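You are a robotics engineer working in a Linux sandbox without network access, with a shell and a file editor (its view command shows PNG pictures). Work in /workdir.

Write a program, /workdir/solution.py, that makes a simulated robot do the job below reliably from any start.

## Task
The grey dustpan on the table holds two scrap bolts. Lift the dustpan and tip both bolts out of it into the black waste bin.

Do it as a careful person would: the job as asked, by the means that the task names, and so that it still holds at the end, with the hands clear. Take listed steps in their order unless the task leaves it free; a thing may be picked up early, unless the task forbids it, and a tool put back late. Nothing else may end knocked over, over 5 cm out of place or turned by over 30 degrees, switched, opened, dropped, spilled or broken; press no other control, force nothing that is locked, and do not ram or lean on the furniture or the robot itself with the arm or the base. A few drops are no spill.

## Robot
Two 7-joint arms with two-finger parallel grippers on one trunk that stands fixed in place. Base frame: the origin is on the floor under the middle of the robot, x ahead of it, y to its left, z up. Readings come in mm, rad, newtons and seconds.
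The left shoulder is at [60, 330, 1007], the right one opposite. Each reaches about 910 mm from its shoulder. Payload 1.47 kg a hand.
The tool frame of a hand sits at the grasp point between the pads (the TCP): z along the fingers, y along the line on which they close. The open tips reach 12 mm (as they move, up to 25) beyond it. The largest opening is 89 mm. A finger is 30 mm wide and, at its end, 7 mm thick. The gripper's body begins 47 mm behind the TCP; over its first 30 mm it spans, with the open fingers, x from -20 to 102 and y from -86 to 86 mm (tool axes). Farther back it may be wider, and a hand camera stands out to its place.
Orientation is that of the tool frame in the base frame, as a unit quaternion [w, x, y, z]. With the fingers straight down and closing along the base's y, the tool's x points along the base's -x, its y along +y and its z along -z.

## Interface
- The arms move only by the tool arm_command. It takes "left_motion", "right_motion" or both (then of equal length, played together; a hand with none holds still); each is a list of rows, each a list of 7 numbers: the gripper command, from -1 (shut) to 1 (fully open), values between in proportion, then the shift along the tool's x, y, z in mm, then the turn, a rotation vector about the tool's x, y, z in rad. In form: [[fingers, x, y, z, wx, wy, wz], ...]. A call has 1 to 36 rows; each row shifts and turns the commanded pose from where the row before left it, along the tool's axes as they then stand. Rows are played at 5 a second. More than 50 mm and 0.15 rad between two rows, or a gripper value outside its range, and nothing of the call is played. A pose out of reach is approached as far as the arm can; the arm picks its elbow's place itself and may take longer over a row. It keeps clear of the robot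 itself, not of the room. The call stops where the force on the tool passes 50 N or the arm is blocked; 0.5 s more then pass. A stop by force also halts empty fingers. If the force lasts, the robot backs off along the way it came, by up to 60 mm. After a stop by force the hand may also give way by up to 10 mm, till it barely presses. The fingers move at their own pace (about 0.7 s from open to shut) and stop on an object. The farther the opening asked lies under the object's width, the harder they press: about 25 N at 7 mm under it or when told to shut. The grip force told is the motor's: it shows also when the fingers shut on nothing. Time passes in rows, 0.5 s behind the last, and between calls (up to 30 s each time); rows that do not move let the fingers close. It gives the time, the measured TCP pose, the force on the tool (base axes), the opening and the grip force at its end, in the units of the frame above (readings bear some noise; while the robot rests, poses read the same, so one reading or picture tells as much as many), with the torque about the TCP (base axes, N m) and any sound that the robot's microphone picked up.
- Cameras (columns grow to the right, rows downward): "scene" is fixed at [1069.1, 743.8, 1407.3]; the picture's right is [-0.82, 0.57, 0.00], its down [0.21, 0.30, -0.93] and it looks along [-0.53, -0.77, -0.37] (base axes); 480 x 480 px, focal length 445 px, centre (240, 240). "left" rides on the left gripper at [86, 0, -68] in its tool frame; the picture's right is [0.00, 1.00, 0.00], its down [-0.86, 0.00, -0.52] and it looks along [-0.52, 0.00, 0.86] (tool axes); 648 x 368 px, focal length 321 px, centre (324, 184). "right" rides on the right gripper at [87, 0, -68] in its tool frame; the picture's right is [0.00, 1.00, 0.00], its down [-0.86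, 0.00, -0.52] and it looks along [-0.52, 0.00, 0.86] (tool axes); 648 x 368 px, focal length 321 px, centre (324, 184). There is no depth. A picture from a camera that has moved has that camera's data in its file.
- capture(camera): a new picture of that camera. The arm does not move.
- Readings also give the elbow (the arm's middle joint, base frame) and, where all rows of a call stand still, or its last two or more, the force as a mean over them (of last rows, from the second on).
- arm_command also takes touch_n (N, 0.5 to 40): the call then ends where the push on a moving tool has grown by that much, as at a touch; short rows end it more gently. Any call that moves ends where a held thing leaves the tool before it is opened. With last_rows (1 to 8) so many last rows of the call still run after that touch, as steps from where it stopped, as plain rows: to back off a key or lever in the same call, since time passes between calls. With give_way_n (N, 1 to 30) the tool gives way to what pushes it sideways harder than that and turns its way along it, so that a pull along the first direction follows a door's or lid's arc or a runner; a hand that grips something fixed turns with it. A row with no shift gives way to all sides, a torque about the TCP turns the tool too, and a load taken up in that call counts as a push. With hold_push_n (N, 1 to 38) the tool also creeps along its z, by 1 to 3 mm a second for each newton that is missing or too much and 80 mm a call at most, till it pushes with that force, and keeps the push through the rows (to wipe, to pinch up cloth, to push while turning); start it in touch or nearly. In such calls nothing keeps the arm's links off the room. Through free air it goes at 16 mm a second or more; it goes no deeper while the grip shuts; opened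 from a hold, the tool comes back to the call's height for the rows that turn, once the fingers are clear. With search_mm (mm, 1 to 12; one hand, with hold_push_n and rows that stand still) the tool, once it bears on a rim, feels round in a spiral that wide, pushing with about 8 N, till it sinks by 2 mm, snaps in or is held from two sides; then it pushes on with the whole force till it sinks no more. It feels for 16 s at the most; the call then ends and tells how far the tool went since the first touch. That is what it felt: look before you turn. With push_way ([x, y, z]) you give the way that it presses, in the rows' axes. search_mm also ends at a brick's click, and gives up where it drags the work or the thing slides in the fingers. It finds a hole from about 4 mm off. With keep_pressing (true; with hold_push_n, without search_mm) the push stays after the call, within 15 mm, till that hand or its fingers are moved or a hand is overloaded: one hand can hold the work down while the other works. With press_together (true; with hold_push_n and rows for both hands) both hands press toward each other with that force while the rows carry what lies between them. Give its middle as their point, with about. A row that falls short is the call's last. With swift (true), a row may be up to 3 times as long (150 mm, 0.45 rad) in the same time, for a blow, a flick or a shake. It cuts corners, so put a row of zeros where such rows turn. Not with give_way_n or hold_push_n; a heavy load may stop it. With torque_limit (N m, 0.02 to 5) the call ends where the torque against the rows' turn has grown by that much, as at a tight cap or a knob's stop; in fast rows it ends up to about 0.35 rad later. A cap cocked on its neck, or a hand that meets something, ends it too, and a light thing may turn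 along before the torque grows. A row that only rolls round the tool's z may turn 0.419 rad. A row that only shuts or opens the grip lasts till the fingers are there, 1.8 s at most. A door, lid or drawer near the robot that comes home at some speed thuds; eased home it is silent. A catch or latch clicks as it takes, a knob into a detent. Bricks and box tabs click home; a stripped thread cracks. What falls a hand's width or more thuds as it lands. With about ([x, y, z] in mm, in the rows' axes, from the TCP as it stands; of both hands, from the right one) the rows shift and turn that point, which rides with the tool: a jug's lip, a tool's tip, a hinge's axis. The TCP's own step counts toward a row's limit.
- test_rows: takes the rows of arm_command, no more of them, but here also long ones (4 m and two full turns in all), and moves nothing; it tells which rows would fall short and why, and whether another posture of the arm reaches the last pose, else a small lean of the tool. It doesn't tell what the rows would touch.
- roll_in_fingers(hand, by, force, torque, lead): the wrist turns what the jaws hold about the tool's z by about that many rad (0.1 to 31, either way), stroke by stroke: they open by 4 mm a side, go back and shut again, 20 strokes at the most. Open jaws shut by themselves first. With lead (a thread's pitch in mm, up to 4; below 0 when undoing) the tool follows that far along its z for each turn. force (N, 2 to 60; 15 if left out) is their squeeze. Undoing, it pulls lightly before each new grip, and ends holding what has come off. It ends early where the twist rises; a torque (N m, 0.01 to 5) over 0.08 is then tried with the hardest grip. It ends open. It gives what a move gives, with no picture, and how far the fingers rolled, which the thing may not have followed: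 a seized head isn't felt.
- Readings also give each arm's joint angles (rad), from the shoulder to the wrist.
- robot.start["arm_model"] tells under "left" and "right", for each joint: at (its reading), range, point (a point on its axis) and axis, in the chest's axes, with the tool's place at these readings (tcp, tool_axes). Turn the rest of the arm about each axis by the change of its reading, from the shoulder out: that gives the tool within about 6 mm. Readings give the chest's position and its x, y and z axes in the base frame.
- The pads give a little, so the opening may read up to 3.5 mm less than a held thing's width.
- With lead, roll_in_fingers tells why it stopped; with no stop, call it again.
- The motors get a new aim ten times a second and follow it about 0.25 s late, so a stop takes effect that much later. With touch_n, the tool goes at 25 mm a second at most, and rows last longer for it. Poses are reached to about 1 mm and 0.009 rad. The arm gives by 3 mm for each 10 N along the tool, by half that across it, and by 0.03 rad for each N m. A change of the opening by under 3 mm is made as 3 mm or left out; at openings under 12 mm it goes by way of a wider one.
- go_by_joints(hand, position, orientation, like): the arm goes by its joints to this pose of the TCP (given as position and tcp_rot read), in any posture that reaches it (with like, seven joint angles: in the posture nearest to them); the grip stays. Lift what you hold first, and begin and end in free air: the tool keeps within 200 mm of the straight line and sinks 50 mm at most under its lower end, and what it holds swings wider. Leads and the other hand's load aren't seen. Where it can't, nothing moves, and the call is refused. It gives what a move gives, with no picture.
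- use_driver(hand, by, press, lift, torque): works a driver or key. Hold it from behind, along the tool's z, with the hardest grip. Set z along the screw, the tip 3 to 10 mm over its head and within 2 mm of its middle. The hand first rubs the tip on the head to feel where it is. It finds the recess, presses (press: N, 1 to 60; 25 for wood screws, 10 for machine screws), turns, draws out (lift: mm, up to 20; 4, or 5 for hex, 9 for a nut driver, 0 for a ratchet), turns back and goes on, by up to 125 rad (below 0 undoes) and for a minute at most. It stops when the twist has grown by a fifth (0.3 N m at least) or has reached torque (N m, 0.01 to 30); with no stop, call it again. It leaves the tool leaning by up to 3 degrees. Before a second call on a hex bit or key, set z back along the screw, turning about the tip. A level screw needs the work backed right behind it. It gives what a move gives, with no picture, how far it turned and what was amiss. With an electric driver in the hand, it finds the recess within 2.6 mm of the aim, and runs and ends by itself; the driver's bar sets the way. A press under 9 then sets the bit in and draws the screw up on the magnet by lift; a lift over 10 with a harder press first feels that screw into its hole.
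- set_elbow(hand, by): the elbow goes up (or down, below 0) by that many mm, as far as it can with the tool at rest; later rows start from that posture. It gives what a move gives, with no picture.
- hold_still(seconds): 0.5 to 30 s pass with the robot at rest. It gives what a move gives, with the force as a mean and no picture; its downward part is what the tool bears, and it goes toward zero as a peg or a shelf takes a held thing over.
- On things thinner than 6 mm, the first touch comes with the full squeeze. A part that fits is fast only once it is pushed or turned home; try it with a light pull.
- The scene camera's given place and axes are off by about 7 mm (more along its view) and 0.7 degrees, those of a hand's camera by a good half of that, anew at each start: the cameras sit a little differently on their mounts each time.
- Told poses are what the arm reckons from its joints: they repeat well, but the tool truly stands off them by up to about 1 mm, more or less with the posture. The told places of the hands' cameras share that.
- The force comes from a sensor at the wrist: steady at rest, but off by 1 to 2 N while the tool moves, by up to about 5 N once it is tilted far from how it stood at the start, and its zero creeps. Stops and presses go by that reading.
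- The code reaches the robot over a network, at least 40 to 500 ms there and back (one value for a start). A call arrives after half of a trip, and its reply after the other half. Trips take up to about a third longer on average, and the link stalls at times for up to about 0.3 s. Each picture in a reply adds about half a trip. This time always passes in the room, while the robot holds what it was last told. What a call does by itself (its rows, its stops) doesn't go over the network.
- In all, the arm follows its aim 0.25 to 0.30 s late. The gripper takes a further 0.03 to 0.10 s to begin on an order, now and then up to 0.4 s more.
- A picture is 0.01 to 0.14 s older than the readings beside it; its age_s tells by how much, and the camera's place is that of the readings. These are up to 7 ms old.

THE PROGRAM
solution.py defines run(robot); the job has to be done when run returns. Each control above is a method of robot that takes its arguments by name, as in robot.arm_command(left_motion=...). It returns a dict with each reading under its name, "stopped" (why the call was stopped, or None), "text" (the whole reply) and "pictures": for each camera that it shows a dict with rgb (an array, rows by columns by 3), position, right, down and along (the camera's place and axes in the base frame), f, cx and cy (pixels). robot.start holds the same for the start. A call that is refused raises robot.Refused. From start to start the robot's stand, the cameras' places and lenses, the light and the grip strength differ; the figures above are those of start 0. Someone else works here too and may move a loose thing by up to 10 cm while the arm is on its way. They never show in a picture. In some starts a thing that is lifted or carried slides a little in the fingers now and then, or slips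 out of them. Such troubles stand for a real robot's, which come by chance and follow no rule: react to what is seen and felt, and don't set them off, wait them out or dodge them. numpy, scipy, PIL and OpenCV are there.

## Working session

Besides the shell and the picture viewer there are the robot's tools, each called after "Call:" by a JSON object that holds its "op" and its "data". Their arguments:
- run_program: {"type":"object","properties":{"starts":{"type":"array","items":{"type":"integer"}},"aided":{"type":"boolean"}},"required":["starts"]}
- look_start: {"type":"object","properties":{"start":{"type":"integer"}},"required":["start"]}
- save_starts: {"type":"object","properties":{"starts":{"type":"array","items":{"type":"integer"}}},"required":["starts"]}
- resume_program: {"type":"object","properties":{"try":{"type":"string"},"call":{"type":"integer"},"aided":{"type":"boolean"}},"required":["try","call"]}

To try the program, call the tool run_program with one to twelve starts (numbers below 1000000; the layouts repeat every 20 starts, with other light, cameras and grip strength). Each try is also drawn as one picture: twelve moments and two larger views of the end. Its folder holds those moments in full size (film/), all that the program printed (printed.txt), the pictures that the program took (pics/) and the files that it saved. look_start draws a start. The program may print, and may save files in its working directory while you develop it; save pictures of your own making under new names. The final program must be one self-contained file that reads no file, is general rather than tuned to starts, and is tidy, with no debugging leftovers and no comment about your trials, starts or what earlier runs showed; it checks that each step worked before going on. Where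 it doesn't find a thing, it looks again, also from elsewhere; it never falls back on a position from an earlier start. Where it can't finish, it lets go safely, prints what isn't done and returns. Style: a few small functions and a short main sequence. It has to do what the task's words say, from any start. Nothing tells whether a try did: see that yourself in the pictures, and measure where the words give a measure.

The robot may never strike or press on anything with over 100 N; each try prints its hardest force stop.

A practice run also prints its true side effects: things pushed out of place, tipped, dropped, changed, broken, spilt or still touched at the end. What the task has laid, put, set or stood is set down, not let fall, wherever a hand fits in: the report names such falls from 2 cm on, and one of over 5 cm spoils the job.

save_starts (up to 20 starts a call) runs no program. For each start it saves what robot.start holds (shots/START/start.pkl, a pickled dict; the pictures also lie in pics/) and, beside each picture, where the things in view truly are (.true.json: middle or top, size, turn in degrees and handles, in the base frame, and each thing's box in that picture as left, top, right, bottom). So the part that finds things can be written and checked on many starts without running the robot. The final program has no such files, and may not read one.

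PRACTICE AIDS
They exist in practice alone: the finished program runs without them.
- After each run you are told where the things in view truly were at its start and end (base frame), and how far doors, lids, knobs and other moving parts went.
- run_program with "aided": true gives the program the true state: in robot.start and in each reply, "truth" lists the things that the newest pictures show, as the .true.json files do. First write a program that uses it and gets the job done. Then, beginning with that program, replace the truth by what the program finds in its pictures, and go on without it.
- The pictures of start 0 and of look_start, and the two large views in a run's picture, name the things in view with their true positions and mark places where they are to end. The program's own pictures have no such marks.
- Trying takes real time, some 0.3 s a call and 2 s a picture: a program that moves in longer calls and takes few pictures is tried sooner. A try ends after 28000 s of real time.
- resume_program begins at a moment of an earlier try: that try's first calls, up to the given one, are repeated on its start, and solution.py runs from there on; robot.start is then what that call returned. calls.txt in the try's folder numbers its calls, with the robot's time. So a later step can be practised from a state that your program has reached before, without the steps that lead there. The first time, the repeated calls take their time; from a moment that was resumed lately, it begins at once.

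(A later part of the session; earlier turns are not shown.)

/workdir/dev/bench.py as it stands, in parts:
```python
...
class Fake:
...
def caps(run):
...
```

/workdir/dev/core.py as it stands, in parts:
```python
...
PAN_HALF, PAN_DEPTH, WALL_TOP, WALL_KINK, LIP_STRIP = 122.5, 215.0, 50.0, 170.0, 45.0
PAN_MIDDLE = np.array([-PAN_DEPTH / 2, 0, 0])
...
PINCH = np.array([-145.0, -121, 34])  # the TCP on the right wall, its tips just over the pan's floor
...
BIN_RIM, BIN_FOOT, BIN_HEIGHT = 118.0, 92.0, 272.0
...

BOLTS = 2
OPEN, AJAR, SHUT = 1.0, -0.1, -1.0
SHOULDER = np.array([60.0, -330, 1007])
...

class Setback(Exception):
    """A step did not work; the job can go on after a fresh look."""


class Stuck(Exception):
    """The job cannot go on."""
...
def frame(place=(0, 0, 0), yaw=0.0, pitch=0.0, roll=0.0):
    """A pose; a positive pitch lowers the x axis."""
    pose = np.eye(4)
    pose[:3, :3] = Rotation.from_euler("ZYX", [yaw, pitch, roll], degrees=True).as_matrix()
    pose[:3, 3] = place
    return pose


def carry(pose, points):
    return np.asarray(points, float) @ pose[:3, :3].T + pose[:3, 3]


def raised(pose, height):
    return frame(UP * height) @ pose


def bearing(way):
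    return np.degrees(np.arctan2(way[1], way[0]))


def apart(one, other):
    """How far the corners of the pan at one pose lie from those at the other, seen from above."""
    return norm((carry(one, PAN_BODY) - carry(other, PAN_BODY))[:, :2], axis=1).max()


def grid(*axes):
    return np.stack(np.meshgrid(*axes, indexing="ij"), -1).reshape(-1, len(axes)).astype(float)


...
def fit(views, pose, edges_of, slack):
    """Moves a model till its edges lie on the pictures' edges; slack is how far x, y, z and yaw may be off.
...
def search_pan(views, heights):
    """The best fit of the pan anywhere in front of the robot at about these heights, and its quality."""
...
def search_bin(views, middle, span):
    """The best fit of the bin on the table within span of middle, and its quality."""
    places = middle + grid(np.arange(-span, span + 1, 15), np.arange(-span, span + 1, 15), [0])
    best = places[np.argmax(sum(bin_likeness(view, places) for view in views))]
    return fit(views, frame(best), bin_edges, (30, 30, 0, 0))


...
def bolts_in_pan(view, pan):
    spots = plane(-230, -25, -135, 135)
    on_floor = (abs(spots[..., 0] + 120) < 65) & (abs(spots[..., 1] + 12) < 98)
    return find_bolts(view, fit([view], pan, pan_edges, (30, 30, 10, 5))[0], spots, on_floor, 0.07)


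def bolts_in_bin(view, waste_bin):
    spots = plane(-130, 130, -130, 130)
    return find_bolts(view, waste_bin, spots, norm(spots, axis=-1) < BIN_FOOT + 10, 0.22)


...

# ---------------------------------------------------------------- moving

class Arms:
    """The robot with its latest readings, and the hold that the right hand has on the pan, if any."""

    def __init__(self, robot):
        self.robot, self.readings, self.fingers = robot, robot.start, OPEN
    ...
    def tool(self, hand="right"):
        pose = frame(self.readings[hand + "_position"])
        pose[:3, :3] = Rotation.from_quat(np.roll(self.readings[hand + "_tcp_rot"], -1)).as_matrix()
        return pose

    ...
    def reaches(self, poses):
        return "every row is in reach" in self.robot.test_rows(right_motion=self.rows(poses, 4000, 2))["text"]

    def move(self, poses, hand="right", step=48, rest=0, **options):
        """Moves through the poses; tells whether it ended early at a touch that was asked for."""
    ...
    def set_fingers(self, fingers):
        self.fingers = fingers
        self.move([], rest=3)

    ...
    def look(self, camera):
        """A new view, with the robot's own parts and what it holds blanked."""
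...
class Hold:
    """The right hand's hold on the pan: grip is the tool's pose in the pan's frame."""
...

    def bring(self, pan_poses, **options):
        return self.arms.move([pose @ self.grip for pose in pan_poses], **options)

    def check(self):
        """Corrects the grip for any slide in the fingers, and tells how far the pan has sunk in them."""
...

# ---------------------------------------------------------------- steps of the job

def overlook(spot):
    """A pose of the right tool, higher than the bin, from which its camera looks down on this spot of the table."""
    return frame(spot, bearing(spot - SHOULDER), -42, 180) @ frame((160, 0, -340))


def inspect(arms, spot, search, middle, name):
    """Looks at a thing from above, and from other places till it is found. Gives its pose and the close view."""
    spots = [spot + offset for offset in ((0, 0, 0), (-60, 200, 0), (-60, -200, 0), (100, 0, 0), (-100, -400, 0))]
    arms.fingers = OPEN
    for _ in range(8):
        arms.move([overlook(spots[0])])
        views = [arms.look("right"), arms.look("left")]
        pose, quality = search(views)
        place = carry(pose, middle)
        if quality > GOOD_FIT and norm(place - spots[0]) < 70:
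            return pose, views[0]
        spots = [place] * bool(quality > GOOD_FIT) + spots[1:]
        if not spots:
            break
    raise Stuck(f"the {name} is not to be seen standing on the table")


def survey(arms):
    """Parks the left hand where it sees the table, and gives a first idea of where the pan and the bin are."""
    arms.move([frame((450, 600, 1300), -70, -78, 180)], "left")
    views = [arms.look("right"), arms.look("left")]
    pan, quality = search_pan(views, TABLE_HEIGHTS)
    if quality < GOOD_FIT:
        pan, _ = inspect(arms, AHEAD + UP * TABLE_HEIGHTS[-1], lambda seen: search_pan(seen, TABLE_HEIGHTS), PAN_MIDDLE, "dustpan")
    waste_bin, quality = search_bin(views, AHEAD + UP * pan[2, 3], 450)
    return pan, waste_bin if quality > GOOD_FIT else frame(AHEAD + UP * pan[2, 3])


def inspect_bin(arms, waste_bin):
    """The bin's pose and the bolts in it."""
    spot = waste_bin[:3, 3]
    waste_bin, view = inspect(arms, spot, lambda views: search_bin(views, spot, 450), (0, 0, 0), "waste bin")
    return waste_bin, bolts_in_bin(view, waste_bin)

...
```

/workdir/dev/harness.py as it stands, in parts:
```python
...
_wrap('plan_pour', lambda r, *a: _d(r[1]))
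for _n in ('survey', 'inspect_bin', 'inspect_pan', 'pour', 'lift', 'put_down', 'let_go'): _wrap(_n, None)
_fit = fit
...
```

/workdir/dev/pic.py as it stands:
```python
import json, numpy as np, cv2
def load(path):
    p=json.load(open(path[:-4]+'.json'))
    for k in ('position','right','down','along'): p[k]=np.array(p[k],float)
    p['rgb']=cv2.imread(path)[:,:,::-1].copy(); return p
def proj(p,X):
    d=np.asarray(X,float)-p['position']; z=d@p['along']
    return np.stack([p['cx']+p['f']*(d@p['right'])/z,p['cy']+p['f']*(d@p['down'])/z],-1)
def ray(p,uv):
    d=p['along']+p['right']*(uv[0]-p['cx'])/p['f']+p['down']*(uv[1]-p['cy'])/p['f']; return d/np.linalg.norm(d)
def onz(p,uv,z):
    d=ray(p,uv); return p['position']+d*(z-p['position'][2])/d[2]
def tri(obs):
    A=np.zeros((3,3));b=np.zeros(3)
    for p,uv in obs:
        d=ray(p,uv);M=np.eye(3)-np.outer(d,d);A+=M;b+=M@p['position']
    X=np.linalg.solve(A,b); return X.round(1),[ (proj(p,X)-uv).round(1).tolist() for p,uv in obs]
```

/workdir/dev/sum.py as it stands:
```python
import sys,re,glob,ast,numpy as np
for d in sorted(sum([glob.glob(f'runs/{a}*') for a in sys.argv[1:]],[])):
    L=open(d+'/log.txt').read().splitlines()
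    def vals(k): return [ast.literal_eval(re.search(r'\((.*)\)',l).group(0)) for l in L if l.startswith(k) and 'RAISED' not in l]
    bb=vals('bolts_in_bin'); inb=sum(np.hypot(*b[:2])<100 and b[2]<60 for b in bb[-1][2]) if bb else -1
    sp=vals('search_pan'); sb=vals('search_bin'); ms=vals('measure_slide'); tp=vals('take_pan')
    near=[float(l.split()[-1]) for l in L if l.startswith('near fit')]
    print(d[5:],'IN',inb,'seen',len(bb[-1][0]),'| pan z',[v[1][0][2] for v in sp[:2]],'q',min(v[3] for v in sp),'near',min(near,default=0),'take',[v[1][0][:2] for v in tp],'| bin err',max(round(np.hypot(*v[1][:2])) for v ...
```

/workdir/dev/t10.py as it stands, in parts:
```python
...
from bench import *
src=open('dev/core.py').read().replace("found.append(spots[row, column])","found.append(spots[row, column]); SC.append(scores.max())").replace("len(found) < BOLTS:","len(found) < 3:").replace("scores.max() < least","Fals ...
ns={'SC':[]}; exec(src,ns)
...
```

Call:
{"op": "run_program", "data": {"starts": [112,113,114,115,116,117,118,119,120,121,122,123], "aided": true}}

```text
start 112: the program ran to its end; ended at 51 s after 36 calls; force stops 0; side effects: none; picture: runs/012_start112/film.png
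truly, at the start (base frame, mm): dustpan middle [640.0, 258.0, 802.0], turned -90.0 degrees; waste bin middle [705.0, -186.0, 906.0], turned -90.0 degrees; bolt middle [670.0, 220.0, 782.0], turned -90.0 degrees; bolt middle [610.0, 220.0, 782.0], turned -90.0 degrees
truly, at the end (base frame, mm): dustpan middle [639.0, 259.0, 802.0], turned -89.0 degrees; waste bin middle [705.0, -186.0, 906.0], turned -90.0 degrees
Done: both bolts are in the bin, and the dustpan is back on the table.

start 113: the program ran to its end; ended at 53 s after 36 calls; force stops 0; side effects: none; picture: runs/012_start113/film.png
truly, at the start (base frame, mm): dustpan middle [690.0, 258.0, 802.0], turned -90.0 degrees; waste bin middle [755.0, -186.0, 906.0], turned -90.0 degrees; bolt middle [720.0, 220.0, 782.0], turned -90.0 degrees; bolt middle [660.0, 220.0, 782.0], turned -90.0 degrees
truly, at the end (base frame, mm): dustpan middle [682.0, 258.0, 802.0], turned -90.0 degrees; waste bin middle [756.0, -186.0, 906.0], turned -90.0 degrees
Done: both bolts are in the bin, and the dustpan is back on the table.

start 114: the program ran to its end; ended at 53 s after 36 calls; force stops 0; side effects: none; picture: runs/012_start114/film.png
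truly, at the start (base frame, mm): dustpan middle [690.0, 208.0, 802.0], turned -90.0 degrees; waste bin middle [755.0, -236.0, 906.0], turned -90.0 degrees; bolt middle [720.0, 170.0, 782.0], turned -90.0 degrees; bolt middle [660.0, 170.0, 782.0], turned -90.0 degrees
truly, at the end (base frame, mm): dustpan middle [693.0, 207.0, 802.0], turned -90.0 degrees; waste bin middle [753.0, -238.0, 906.0], turned -86.0 degrees
Done: both bolts are in the bin, and the dustpan is back on the table.

start 115: the program ran to its end; ended at 53 s after 36 calls; force stops 0; side effects: none; picture: runs/012_start115/film.png
truly, at the start (base frame, mm): dustpan middle [640.0, 258.0, 802.0], turned -90.0 degrees; waste bin middle [705.0, -186.0, 906.0], turned -90.0 degrees; bolt middle [670.0, 220.0, 782.0], turned -90.0 degrees; bolt middle [610.0, 220.0, 782.0], turned -90.0 degrees
truly, at the end (base frame, mm): dustpan middle [640.0, 257.0, 802.0], turned -90.0 degrees; waste bin middle [705.0, -187.0, 906.0], turned -90.0 degrees
Done: both bolts are in the bin, and the dustpan is back on the table.

start 116: the program ran to its end; ended at 56 s after 36 calls; force stops 0; side effects: none; picture: runs/012_start116/film.png
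truly, at the start (base frame, mm): dustpan middle [690.0, 258.0, 802.0], turned -90.0 degrees; waste bin middle [755.0, -186.0, 906.0], turned -90.0 degrees; bolt middle [720.0, 220.0, 782.0], turned -90.0 degrees; bolt middle [660.0, 220.0, 782.0], turned -90.0 degrees
truly, at the end (base frame, mm): dustpan middle [695.0, 258.0, 802.0], turned -90.0 degrees; waste bin middle [755.0, -186.0, 906.0], turned -90.0 degrees
Done: both bolts are in the bin, and the dustpan is back on the table.

start 117: the program ran to its end; ended at 110 s after 76 calls; force stops 0; side effects: none; picture: runs/012_start117/film.png
truly, at the start (base frame, mm): dustpan middle [690.0, 208.0, 802.0], turned -90.0 degrees; waste bin middle [755.0, -236.0, 906.0], turned -90.0 degrees; bolt middle [720.0, 170.0, 782.0], turned -90.0 degrees; bolt middle [660.0, 170.0, 782.0], turned -90.0 degrees
truly, at the end (base frame, mm): dustpan middle [686.0, 205.0, 802.0], turned -90.0 degrees; waste bin middle [755.0, -236.0, 906.0], turned -90.0 degrees
Setback: the pan slipped out of the fingers
Setback: the pan slipped out of the fingers
Done: both bolts are in the bin, and the dustpan is back on the table.

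start 118: the program ran to its end; ended at 64 s after 36 calls; force stops 0; side effects: none; picture: runs/012_start118/film.png
truly, at the start (base frame, mm): dustpan middle [690.0, 258.0, 802.0], turned -90.0 degrees; waste bin middle [755.0, -186.0, 906.0], turned -90.0 degrees; bolt middle [720.0, 220.0, 782.0], turned -90.0 degrees; bolt middle [660.0, 220.0, 782.0], turned -90.0 degrees
truly, at the end (base frame, mm): dustpan middle [691.0, 258.0, 802.0], turned -90.0 degrees; waste bin middle [755.0, -186.0, 906.0], turned -90.0 degrees
Done: both bolts are in the bin, and the dustpan is back on the table.

start 119: the program ran to its end; ended at 93 s after 56 calls; force stops 0; side effects: none; picture: runs/012_start119/film.png
truly, at the start (base frame, mm): dustpan middle [690.0, 208.0, 802.0], turned -90.0 degrees; waste bin middle [755.0, -236.0, 906.0], turned -90.0 degrees; bolt middle [720.0, 170.0, 782.0], turned -90.0 degrees; bolt middle [660.0, 170.0, 782.0], turned -90.0 degrees
truly, at the end (base frame, mm): dustpan middle [684.0, 207.0, 802.0], turned -90.0 degrees; waste bin middle [755.0, -236.0, 906.0], turned -90.0 degrees
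Setback: the pan slipped out of the fingers
Done: both bolts are in the bin, and the dustpan is back on the table.

start 120: the program ran to its end; ended at 54 s after 36 calls; force stops 0; side effects: none; picture: runs/012_start120/film.png
truly, at the start (base frame, mm): dustpan middle [640.0, 258.0, 802.0], turned -90.0 degrees; waste bin middle [705.0, -186.0, 906.0], turned -90.0 degrees; bolt middle [670.0, 220.0, 782.0], turned -90.0 degrees; bolt middle [610.0, 220.0, 782.0], turned -90.0 degrees
truly, at the end (base frame, mm): dustpan middle [637.0, 256.0, 802.0], turned -90.0 degrees; waste bin middle [704.0, -186.0, 906.0], turned -90.0 degrees
Done: both bolts are in the bin, and the dustpan is back on the table.

start 121: the program ran to its end; ended at 51 s after 36 calls; force stops 0; side effects: none; picture: runs/012_start121/film.png
truly, at the start (base frame, mm): dustpan middle [690.0, 258.0, 802.0], turned -90.0 degrees; waste bin middle [755.0, -186.0, 906.0], turned -90.0 degrees; bolt middle [720.0, 220.0, 782.0], turned -90.0 degrees; bolt middle [660.0, 220.0, 782.0], turned -90.0 degrees
truly, at the end (base frame, mm): dustpan middle [690.0, 258.0, 802.0], turned -90.0 degrees; waste bin middle [755.0, -186.0, 906.0], turned -90.0 degrees
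Done: both bolts are in the bin, and the dustpan is back on the table.

start 122: the program ran to its end; ended at 56 s after 36 calls; force stops 0; side effects: none; picture: runs/012_start122/film.png
truly, at the start (base frame, mm): dustpan middle [690.0, 208.0, 802.0], turned -90.0 degrees; waste bin middle [755.0, -236.0, 906.0], turned -90.0 degrees; bolt middle [720.0, 170.0, 782.0], turned -90.0 degrees; bolt middle [660.0, 170.0, 782.0], turned -90.0 degrees
truly, at the end (base frame, mm): dustpan middle [688.0, 207.0, 802.0], turned -90.0 degrees; waste bin middle [755.0, -236.0, 906.0], turned -90.0 degrees
Done: both bolts are in the bin, and the dustpan is back on the table.

start 123: the program ran to its end; ended at 54 s after 36 calls; force stops 0; side effects: none; picture: runs/012_start123/film.png
truly, at the start (base frame, mm): dustpan middle [640.0, 258.0, 802.0], turned -90.0 degrees; waste bin middle [705.0, -186.0, 906.0], turned -90.0 degrees; bolt middle [670.0, 220.0, 782.0], turned -90.0 degrees; bolt middle [610.0, 220.0, 782.0], turned -90.0 degrees
truly, at the end (base frame, mm): dustpan middle [642.0, 258.0, 802.0], turned -90.0 degrees; waste bin middle [705.0, -186.0, 906.0], turned -90.0 degrees
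Done: both bolts are in the bin, and the dustpan is back on the table.
```

```bash
cd /workdir; python dev/sum.py 012; for s in 117 119; do grep -B1 -A1 "left the tool\|w 0.0" runs/012_start$s/log.txt | grep mv | cut -c1-170; done
```

```text
012_start112 IN 2 seen 2 | pan z [-1, 4] q 0.92 near 0.85 take [[-3, 2]] | bin err 11 q 0.78 | sunk [1, 1, 3] m 0.84  []
012_start113 IN 2 seen 2 | pan z [-3, 0] q 0.89 near 0.83 take [[1, 1]] | bin err 20 q 0.91 | sunk [1, 0, 1] m 0.83  []
012_start114 IN 2 seen 2 | pan z [1, 0] q 0.93 near 0.89 take [[2, 0]] | bin err 6 q 0.77 | sunk [1, 1, 2] m 0.85  []
012_start115 IN 2 seen 2 | pan z [-2, 2] q 0.94 near 0.84 take [[-1, 0]] | bin err 16 q 0.92 | sunk [1, 0, 2] m 0.82  []
012_start116 IN 2 seen 2 | pan z [0, 5] q 0.85 near 0.87 take [[1, 1]] | bin err 7 q 0.89 | sunk [2, 1, 2] m 0.85  []
012_start117 IN 2 seen 2 | pan z [2, 7] q 0.9 near 0.77 take [[-7, -1], [-9, -1], [-8, -1]] | bin err 9 q 0.86 | sunk [1, 2, 1, 3, 12] m 0.68  ['lift RAISED the pan slipped out of the fingers', 'lift RAISED the pan slipped out of the fingers']
012_start118 IN 2 seen 2 | pan z [0, 3] q 0.95 near 0.94 take [[-5, -1]] | bin err 11 q 0.89 | sunk [2, 1, 1] m 0.82  []
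012_start119 IN 2 seen 2 | pan z [-1, 2] q 0.84 near 0.81 take [[-2, -1], [-3, 0]] | bin err 7 q 0.81 | sunk [0, 1, 0, 8] m 0.73  ['lift RAISED the pan slipped out of the fingers']
012_start120 IN 2 seen 2 | pan z [-2, -2] q 0.92 near 0.81 take [[-3, -1]] | bin err 17 q 0.82 | sunk [0, 4, 12] m 0.71  []
012_start121 IN 2 seen 2 | pan z [-4, 1] q 0.93 near 0.84 take [[-1, -1]] | bin err 13 q 0.69 | sunk [1, 6, 10] m 0.79  []
012_start122 IN 2 seen 2 | pan z [-2, 0] q 0.86 near 0.92 take [[-3, 0]] | bin err 7 q 0.8 | sunk [1, 3, 11] m 0.8  []
012_start123 IN 2 seen 2 | pan z [1, 4] q 0.93 near 0.88 take [[-2, 0]] | bin err 13 q 0.85 | sunk [1, 0, 2] m 0.85  []
   mv 30.8 8 [567, 128, 982] w 0.0 Fz 0.1 pan [669.0, 210.0, 802.0] -83.0 0 bin [755, -236] [[730, 178, 782], [650, 168, 782]]  stopped in row 5 (right hand): the held th
   mv 57.6 8 [550, 147, 935] w 0.0 Fz -0.1 pan [657.0, 216.0, 802.0] -82.0 0 bin [755, -236] [[731, 183, 782], [640, 174, 782]]  stopped in row 4 (right hand): the held t
   mv 34.5 8 [564, 147, 943] w 0.0 Fz -0.2 pan [672.0, 218.0, 802.0] -88.0 0 bin [755, -236] [[712, 178, 782], [643, 181, 782]]  stopped in row 4 (right hand): the held t
```

```bash
cd /workdir; python - <<'E'
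s=open('dev/core.py').read()
i=s.index('# ---------------------------------------------------------------- steps of the job')
s=s[:i]+'''# ---------------------------------------------------------------- steps of the job

class Table:
    """What is known of the things on the table, and of how far the job has come."""

    def __init__(self, pan, waste_bin):
        self.pan, self.bin = pan, waste_bin
        self.in_pan, self.in_bin = [], []
        self.home, self.tipped = None, False

    def emptied(self):
        return self.home is not None and (len(self.in_bin) == BOLTS or self.tipped and not self.in_pan)

    def pan_is_back(self):
        return apart(self.pan, self.home) < 40


def overlook(spot):
    """A pose of the right tool, higher than the bin, from which its camera looks down on this spot of the table."""
    return frame(spot, bearing(spot - SHOULDER), -42, 180) @ frame((160, 0, -340))


def inspect(arms, name, search, spot, middle=(0, 0, 0)):
    """Looks for a thing over this spot, and from other places till it is found. Gives its pose and the close view."""
    def look_at(point):
        arms.move([overlook(point)])
        views = [arms.look("right"), arms.look("left")]
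        return *search(views), views[0]

    arms.fingers = OPEN
    for point in spot + VIEWPOINTS:
        pose, quality, view = look_at(point)
        if quality > GOOD_FIT and norm(carry(pose, middle) - point) > 50:
            pose, quality, view = look_at(carry(pose, middle))
        if quality > GOOD_FIT:
            return pose, view
    raise Stuck(f"the {name} is not to be seen standing on the table")


def survey(arms):
    """Parks the left hand where it sees the table, and gets a first idea of where the pan and the bin are."""
    arms.move([WATCH], "left")
    views = [arms.look("right"), arms.look("left")]
    pan, quality = search_pan(views, HEIGHTS)
    if quality < GOOD_FIT:
        pan, _ = inspect(arms, "dustpan", lambda seen: search_pan(seen, HEIGHTS), AHEAD + UP * HEIGHTS[-1], PAN_MIDDLE)
    middle = AHEAD + UP * pan[2, 3]
    waste_bin, quality = search_bin(views, middle, 450)
    return Table(pan, waste_bin if quality > GOOD_FIT else frame(middle))


def inspect_pan(arms, table):
    spot = carry(table.pan, PAN_MIDDLE)
    table.pan, view = inspect(arms, "dustpan", lambda seen: search_pan(seen, [table.bin[2, 3]]), spot, PAN_MIDDLE)
    table.in_pan = bolts_in_pan(view, table.pan)


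def inspect_bin(arms, table):
    spot = table.bin[:3, 3]
    table.bin, view = inspect(arms, "waste bin", lambda seen: search_bin(seen, spot, 450), spot)
    table.in_bin = bolts_in_bin(view, table.bin)


def bin_has_moved(arms, table):
    """Checks the bin's place from afar, while the right hand is busy, and takes note of a new one."""
    seen, quality = search_bin([arms.look("left"), arms.look("scene")], table.bin[:3, 3], 135)
    if quality < 0.4:
        raise Setback("the bin is no longer where it was seen")
    moved = norm(seen - table.bin) > 30
    if moved:
        table.bin = seen
    return moved


def choose_grip(arms, table):
    """A grip on the pan's wall that the arm reaches with its wrist clear of the bin."""
    for lean in (45, 35, 55, 20, 5):
        grip = frame(PINCH, 180, -lean, 180)
        wrist = carry(inv(table.bin) @ table.pan @ grip, grid([0], [0], (-80, -170, -260)))
        clear = norm(wrist[:, :2], axis=1).min() > BIN_RIM + 85
        if clear and arms.reaches([raised(table.pan, 80) @ grip, table.pan @ grip]):
            return grip
    raise Stuck("the dustpan lies where the hand cannot take it")


def take_pan(arms, table):
    """Comes down over the pan's wall, feels for its floor and shuts the fingers."""
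    grip = choose_grip(arms, table)
    arms.fingers = AJAR
    arms.move([overlook(carry(table.pan, PAN_MIDDLE)), raised(table.pan, 80) @ grip])
    pan, quality = fit([arms.look("right")], table.pan, pan_edges, NEAR_SLACK)
    if quality < GOOD_FIT or apart(pan, table.pan) > 25:
        raise Setback("the pan is no longer where it was seen")
    touched = arms.move([raised(pan, 65) @ grip, raised(pan, -20) @ grip], step=4, touch_n=3)
    if not touched or arms.tool()[2, 3] > carry(pan, PINCH)[2] + 20:
        raise Setback("the fingers did not feel the pan's floor")
    arms.move([raised(arms.tool(), 2.5)])
    arms.set_fingers(SHUT)
    if not 1 < arms.readings["right_grip_width"] < 6:
        raise Setback("the fingers did not shut on the pan's wall")
    arms.hold = Hold(arms, grip)
    if table.home is None:
        table.home = arms.hold.taken_from
        table.bin[2, 3] = table.home[2, 3]  # the table's height as felt


def clear_of_bin(pan, waste_bin):
    """The pan over this place, higher than the things around it and out from under the bin's rim."""
    axis = carry(inv(pan), waste_bin[:3, 3]) * [1, 1, 0]
    away = np.clip(axis, (-PAN_DEPTH, -PAN_HALF, 0), (0, PAN_HALF, 0)) - axis
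    return pan @ frame(away / (norm(away) + 1e-6) * max(0, BIN_RIM + 40 - norm(away)) + UP * 75, pitch=-2)


def lift(hold, table, *onward):
    """Raises the pan a little, makes sure that it has come along, and carries it on."""
    hold.bring([raised(hold.taken_from, 18)], step=9)
    if hold.check() > 6:
        raise Setback("the pan did not come up with the fingers")
    hold.bring([clear_of_bin(hold.taken_from, table.bin), *onward])


def plan_pour(arms, table):
    """Poses of the pan that the arm reaches: one before the bin, then those that tip it upright about its lip.

    The bolts roll away from the fingers if the pan sags, so the aim lies between them and the far wall."""
    aim = (min([bolt[1] for bolt in table.in_pan] + [-30]) + PAN_HALF - 25) / 2
    straight = bearing(table.bin[:3, 3] - carry(arms.hold.taken_from, PAN_MIDDLE + [0, aim, 0]))
    stages = [(BIN_RIM + 40, 42, -5), (25, 42, 4)] + [(25, 35, pitch) for pitch in range(12, 93, 8)]
    for turn in (0, -12, 12, -25, 25, -40):
        rim = raised(table.bin, BIN_HEIGHT) @ frame(yaw=straight + turn)
        path = [rim @ frame((-back, -aim, height), pitch=pitch) for back, height, pitch in stages]
        if arms.reaches([pose @ arms.hold.grip for pose in path]):
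            return path
    raise Setback("the arm cannot tip the pan over the bin from this hold")


def pour(arms, table):
    """Lifts the pan to the bin, makes sure of the hold and of the bin's place, and tips it."""
    bin_has_moved(arms, table)
    path = plan_pour(arms, table)
    lift(arms.hold, table, path[0])
    if arms.hold.check() > 14:
        raise Setback("the pan has slid too far in the fingers")
    if bin_has_moved(arms, table):
        path = plan_pour(arms, table)
    arms.hold.bring(path[1:], rest=1)
    table.tipped = True


def way_from_bin(pan, waste_bin):
    """Poses that level the pan about its lip while they draw it back from over the bin; none if it is not there."""
    if norm((pan - waste_bin)[:2, 3]) > BIN_RIM + 10:
        return []
    level = frame(pan[:3, 3] + UP * 10, bearing(pan[:3, 1]) - 90)
    pitch = np.degrees(np.arctan2(-pan[2, 0], pan[2, 2]))
    return [level @ frame((-140 * share, 0, 0), pitch=pitch * (1 - share)) for share in np.linspace(0, 1, 13)[1:]]


def put_down(hold, table):
    """Lowers the pan, level, till it rests: at its home, or right where it is if it has hardly left the table."""
    way = [raised(hold.pan(), -45)]
    if hold.height() > 25:
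        hold.bring(way_from_bin(hold.pan(), table.bin) + [clear_of_bin(table.home, table.bin), raised(table.home, 50)])
        hold.check()
        way = [raised(table.home, 12), raised(table.home, -20)]
    if not hold.bring(way, step=5, touch_n=3) or hold.pan()[2, 3] > table.home[2, 3] + 12:
        raise Setback("the pan did not come to rest on the table")


def let_go(arms, table):
    """Puts the pan down if it is held, opens the fingers and takes them up out of it."""
    for _ in range(3):
        try:
            if arms.hold:
                put_down(arms.hold, table)
            break
        except Setback as why:
            print("Setback:", why)
    arms.hold = None
    arms.set_fingers(AJAR)
    arms.move([raised(arms.tool(), 80)])


def attempt(arms, table):
    """Takes the pan, empties it if that is still to do, and puts it back; whatever happens, the hand ends free."""
    try:
        take_pan(arms, table)
        if table.emptied():
            lift(arms.hold, table)
        else:
            pour(arms, table)
    except Setback as why:
        print("Setback:", why)
    finally:
        let_go(arms, table)


def run(robot):
    arms = Arms(robot)
    try:
        table = survey(arms)
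        for attempts_left in range(ATTEMPTS, -1, -1):
            inspect_pan(arms, table)
            inspect_bin(arms, table)
            if table.emptied() and table.pan_is_back() or not attempts_left:
                break
            attempt(arms, table)
        arms.move([REST])
        if len(table.in_bin) < BOLTS:
            raise Stuck(f"only {len(table.in_bin)} of the {BOLTS} bolts can be seen in the bin")
        if not table.pan_is_back():
            raise Stuck("the bolts are in the bin, but the dustpan is not back in its place")
        print("Done: both bolts are in the bin, and the dustpan is back in its place.")
    except (Stuck, Setback, robot.Refused) as why:
        print("Not done:", why)
'''
s=s.replace('''    def bring(self, pan_poses''','''    def height(self):
        """How far the hand has risen since it took the pan."""
        return self.arms.tool()[2, 3] - carry(self.taken_from, PINCH)[2]

    def bring(self, pan_poses''')
i=s.index('BOLTS = 2\n'); j=s.index('class Setback')
s=s[:i]+'''BOLTS, ATTEMPTS = 2, 8
OPEN, AJAR, SHUT = 1.0, -0.1, -1.0
SHOULDER, UP = np.array([60.0, -330, 1007]), np.array([0.0, 0, 1])
AHEAD, HEIGHTS = np.array([700.0, 0, 0]), np.arange(680, 881, 50)  # where the search for things begins
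VIEWPOINTS = np.array([(0, 0, 0), (-60, 200, 0), (-60, -200, 0), (100, 0, 0), (-100, -400, 0)])
CAMERA_SLACK, NEAR_SLACK, GOOD_FIT = 6.0, (30, 30, 10, 5), 0.6


'''+s[j:]
s=s.replace("pan_edges, (30, 30, 10, 5))[0]","pan_edges, NEAR_SLACK)[0]")
s=s.replace('''# ---------------------------------------------------------------- moving
''','''# ---------------------------------------------------------------- moving

WATCH = frame((450, 600, 1300), -70, -78, 180)  # the left tool, out of the right arm's way and facing the table
REST = frame((450, -250, 1250), 10, -42, 180)  # the right tool, clear of everything

''')
open('dev/core.py','w').write(s)
h=open('dev/harness.py').read()
h=h.replace("'inspect_pan', 'pour'","'inspect_pan', 'bin_has_moved', 'pour'")
open('dev/harness.py','w').write(h)
E
cat > dev/t13.py <<'E'
from bench import *
rng=np.random.default_rng(0); R=[]
for run in sorted(glob.glob('runs/01[0-2]_*')):
    C=caps(run)
    for k,c in enumerate(C):
        if c['camera']=='scene':
            class H:
                def __init__(s,A): s.A=A
                def pan(s): return s.A.tool()@inv(frame(PINCH,180,-45,180))
            V=[]
            for cc in (C[k-1],c):
                A=Arms(Fake(load(cc['file']),cc['r'])); A.hold=H(A); V.append(A.look(cc['camera']))
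            a=rng.uniform(0,6.28); B,q=search_bin(V,c['bin'][:3,3]+[100*np.cos(a),100*np.sin(a),0],135)
            wrong=[search_bin(V,c['bin'][:3,3]+o,135)[1] for o in([400,0,0],[0,-400,0],[0,400,0])]
            R.append([norm(B-c['bin']),q,max(wrong)]); 
R=np.array(R); np.set_printoptions(suppress=True,linewidth=200); print(np.sort(R,0).T.round(2))
E
python dev/t13.py
```

```text
[[ 3.15  3.49  3.72  4.17  5.16  5.18  5.77  6.32  6.69  6.73  6.84  7.34  7.4   8.09  9.46  9.86 10.47 10.98 11.01 11.77 13.4  13.44 15.72 17.13 19.38 20.11]
 [ 0.68  0.77  0.77  0.8   0.8   0.8   0.81  0.81  0.83  0.85  0.85  0.85  0.85  0.86  0.86  0.89  0.9   0.9   0.9   0.9   0.91  0.93  0.93  0.93  0.95  0.96]
 [ 0.24  0.25  0.25  0.25  0.25  0.27  0.27  0.29  0.3   0.31  0.33  0.35  0.36  0.37  0.37  0.37  0.38  0.38  0.39  0.39  0.46  0.49  0.5   0.5   0.51  0.55]]
```

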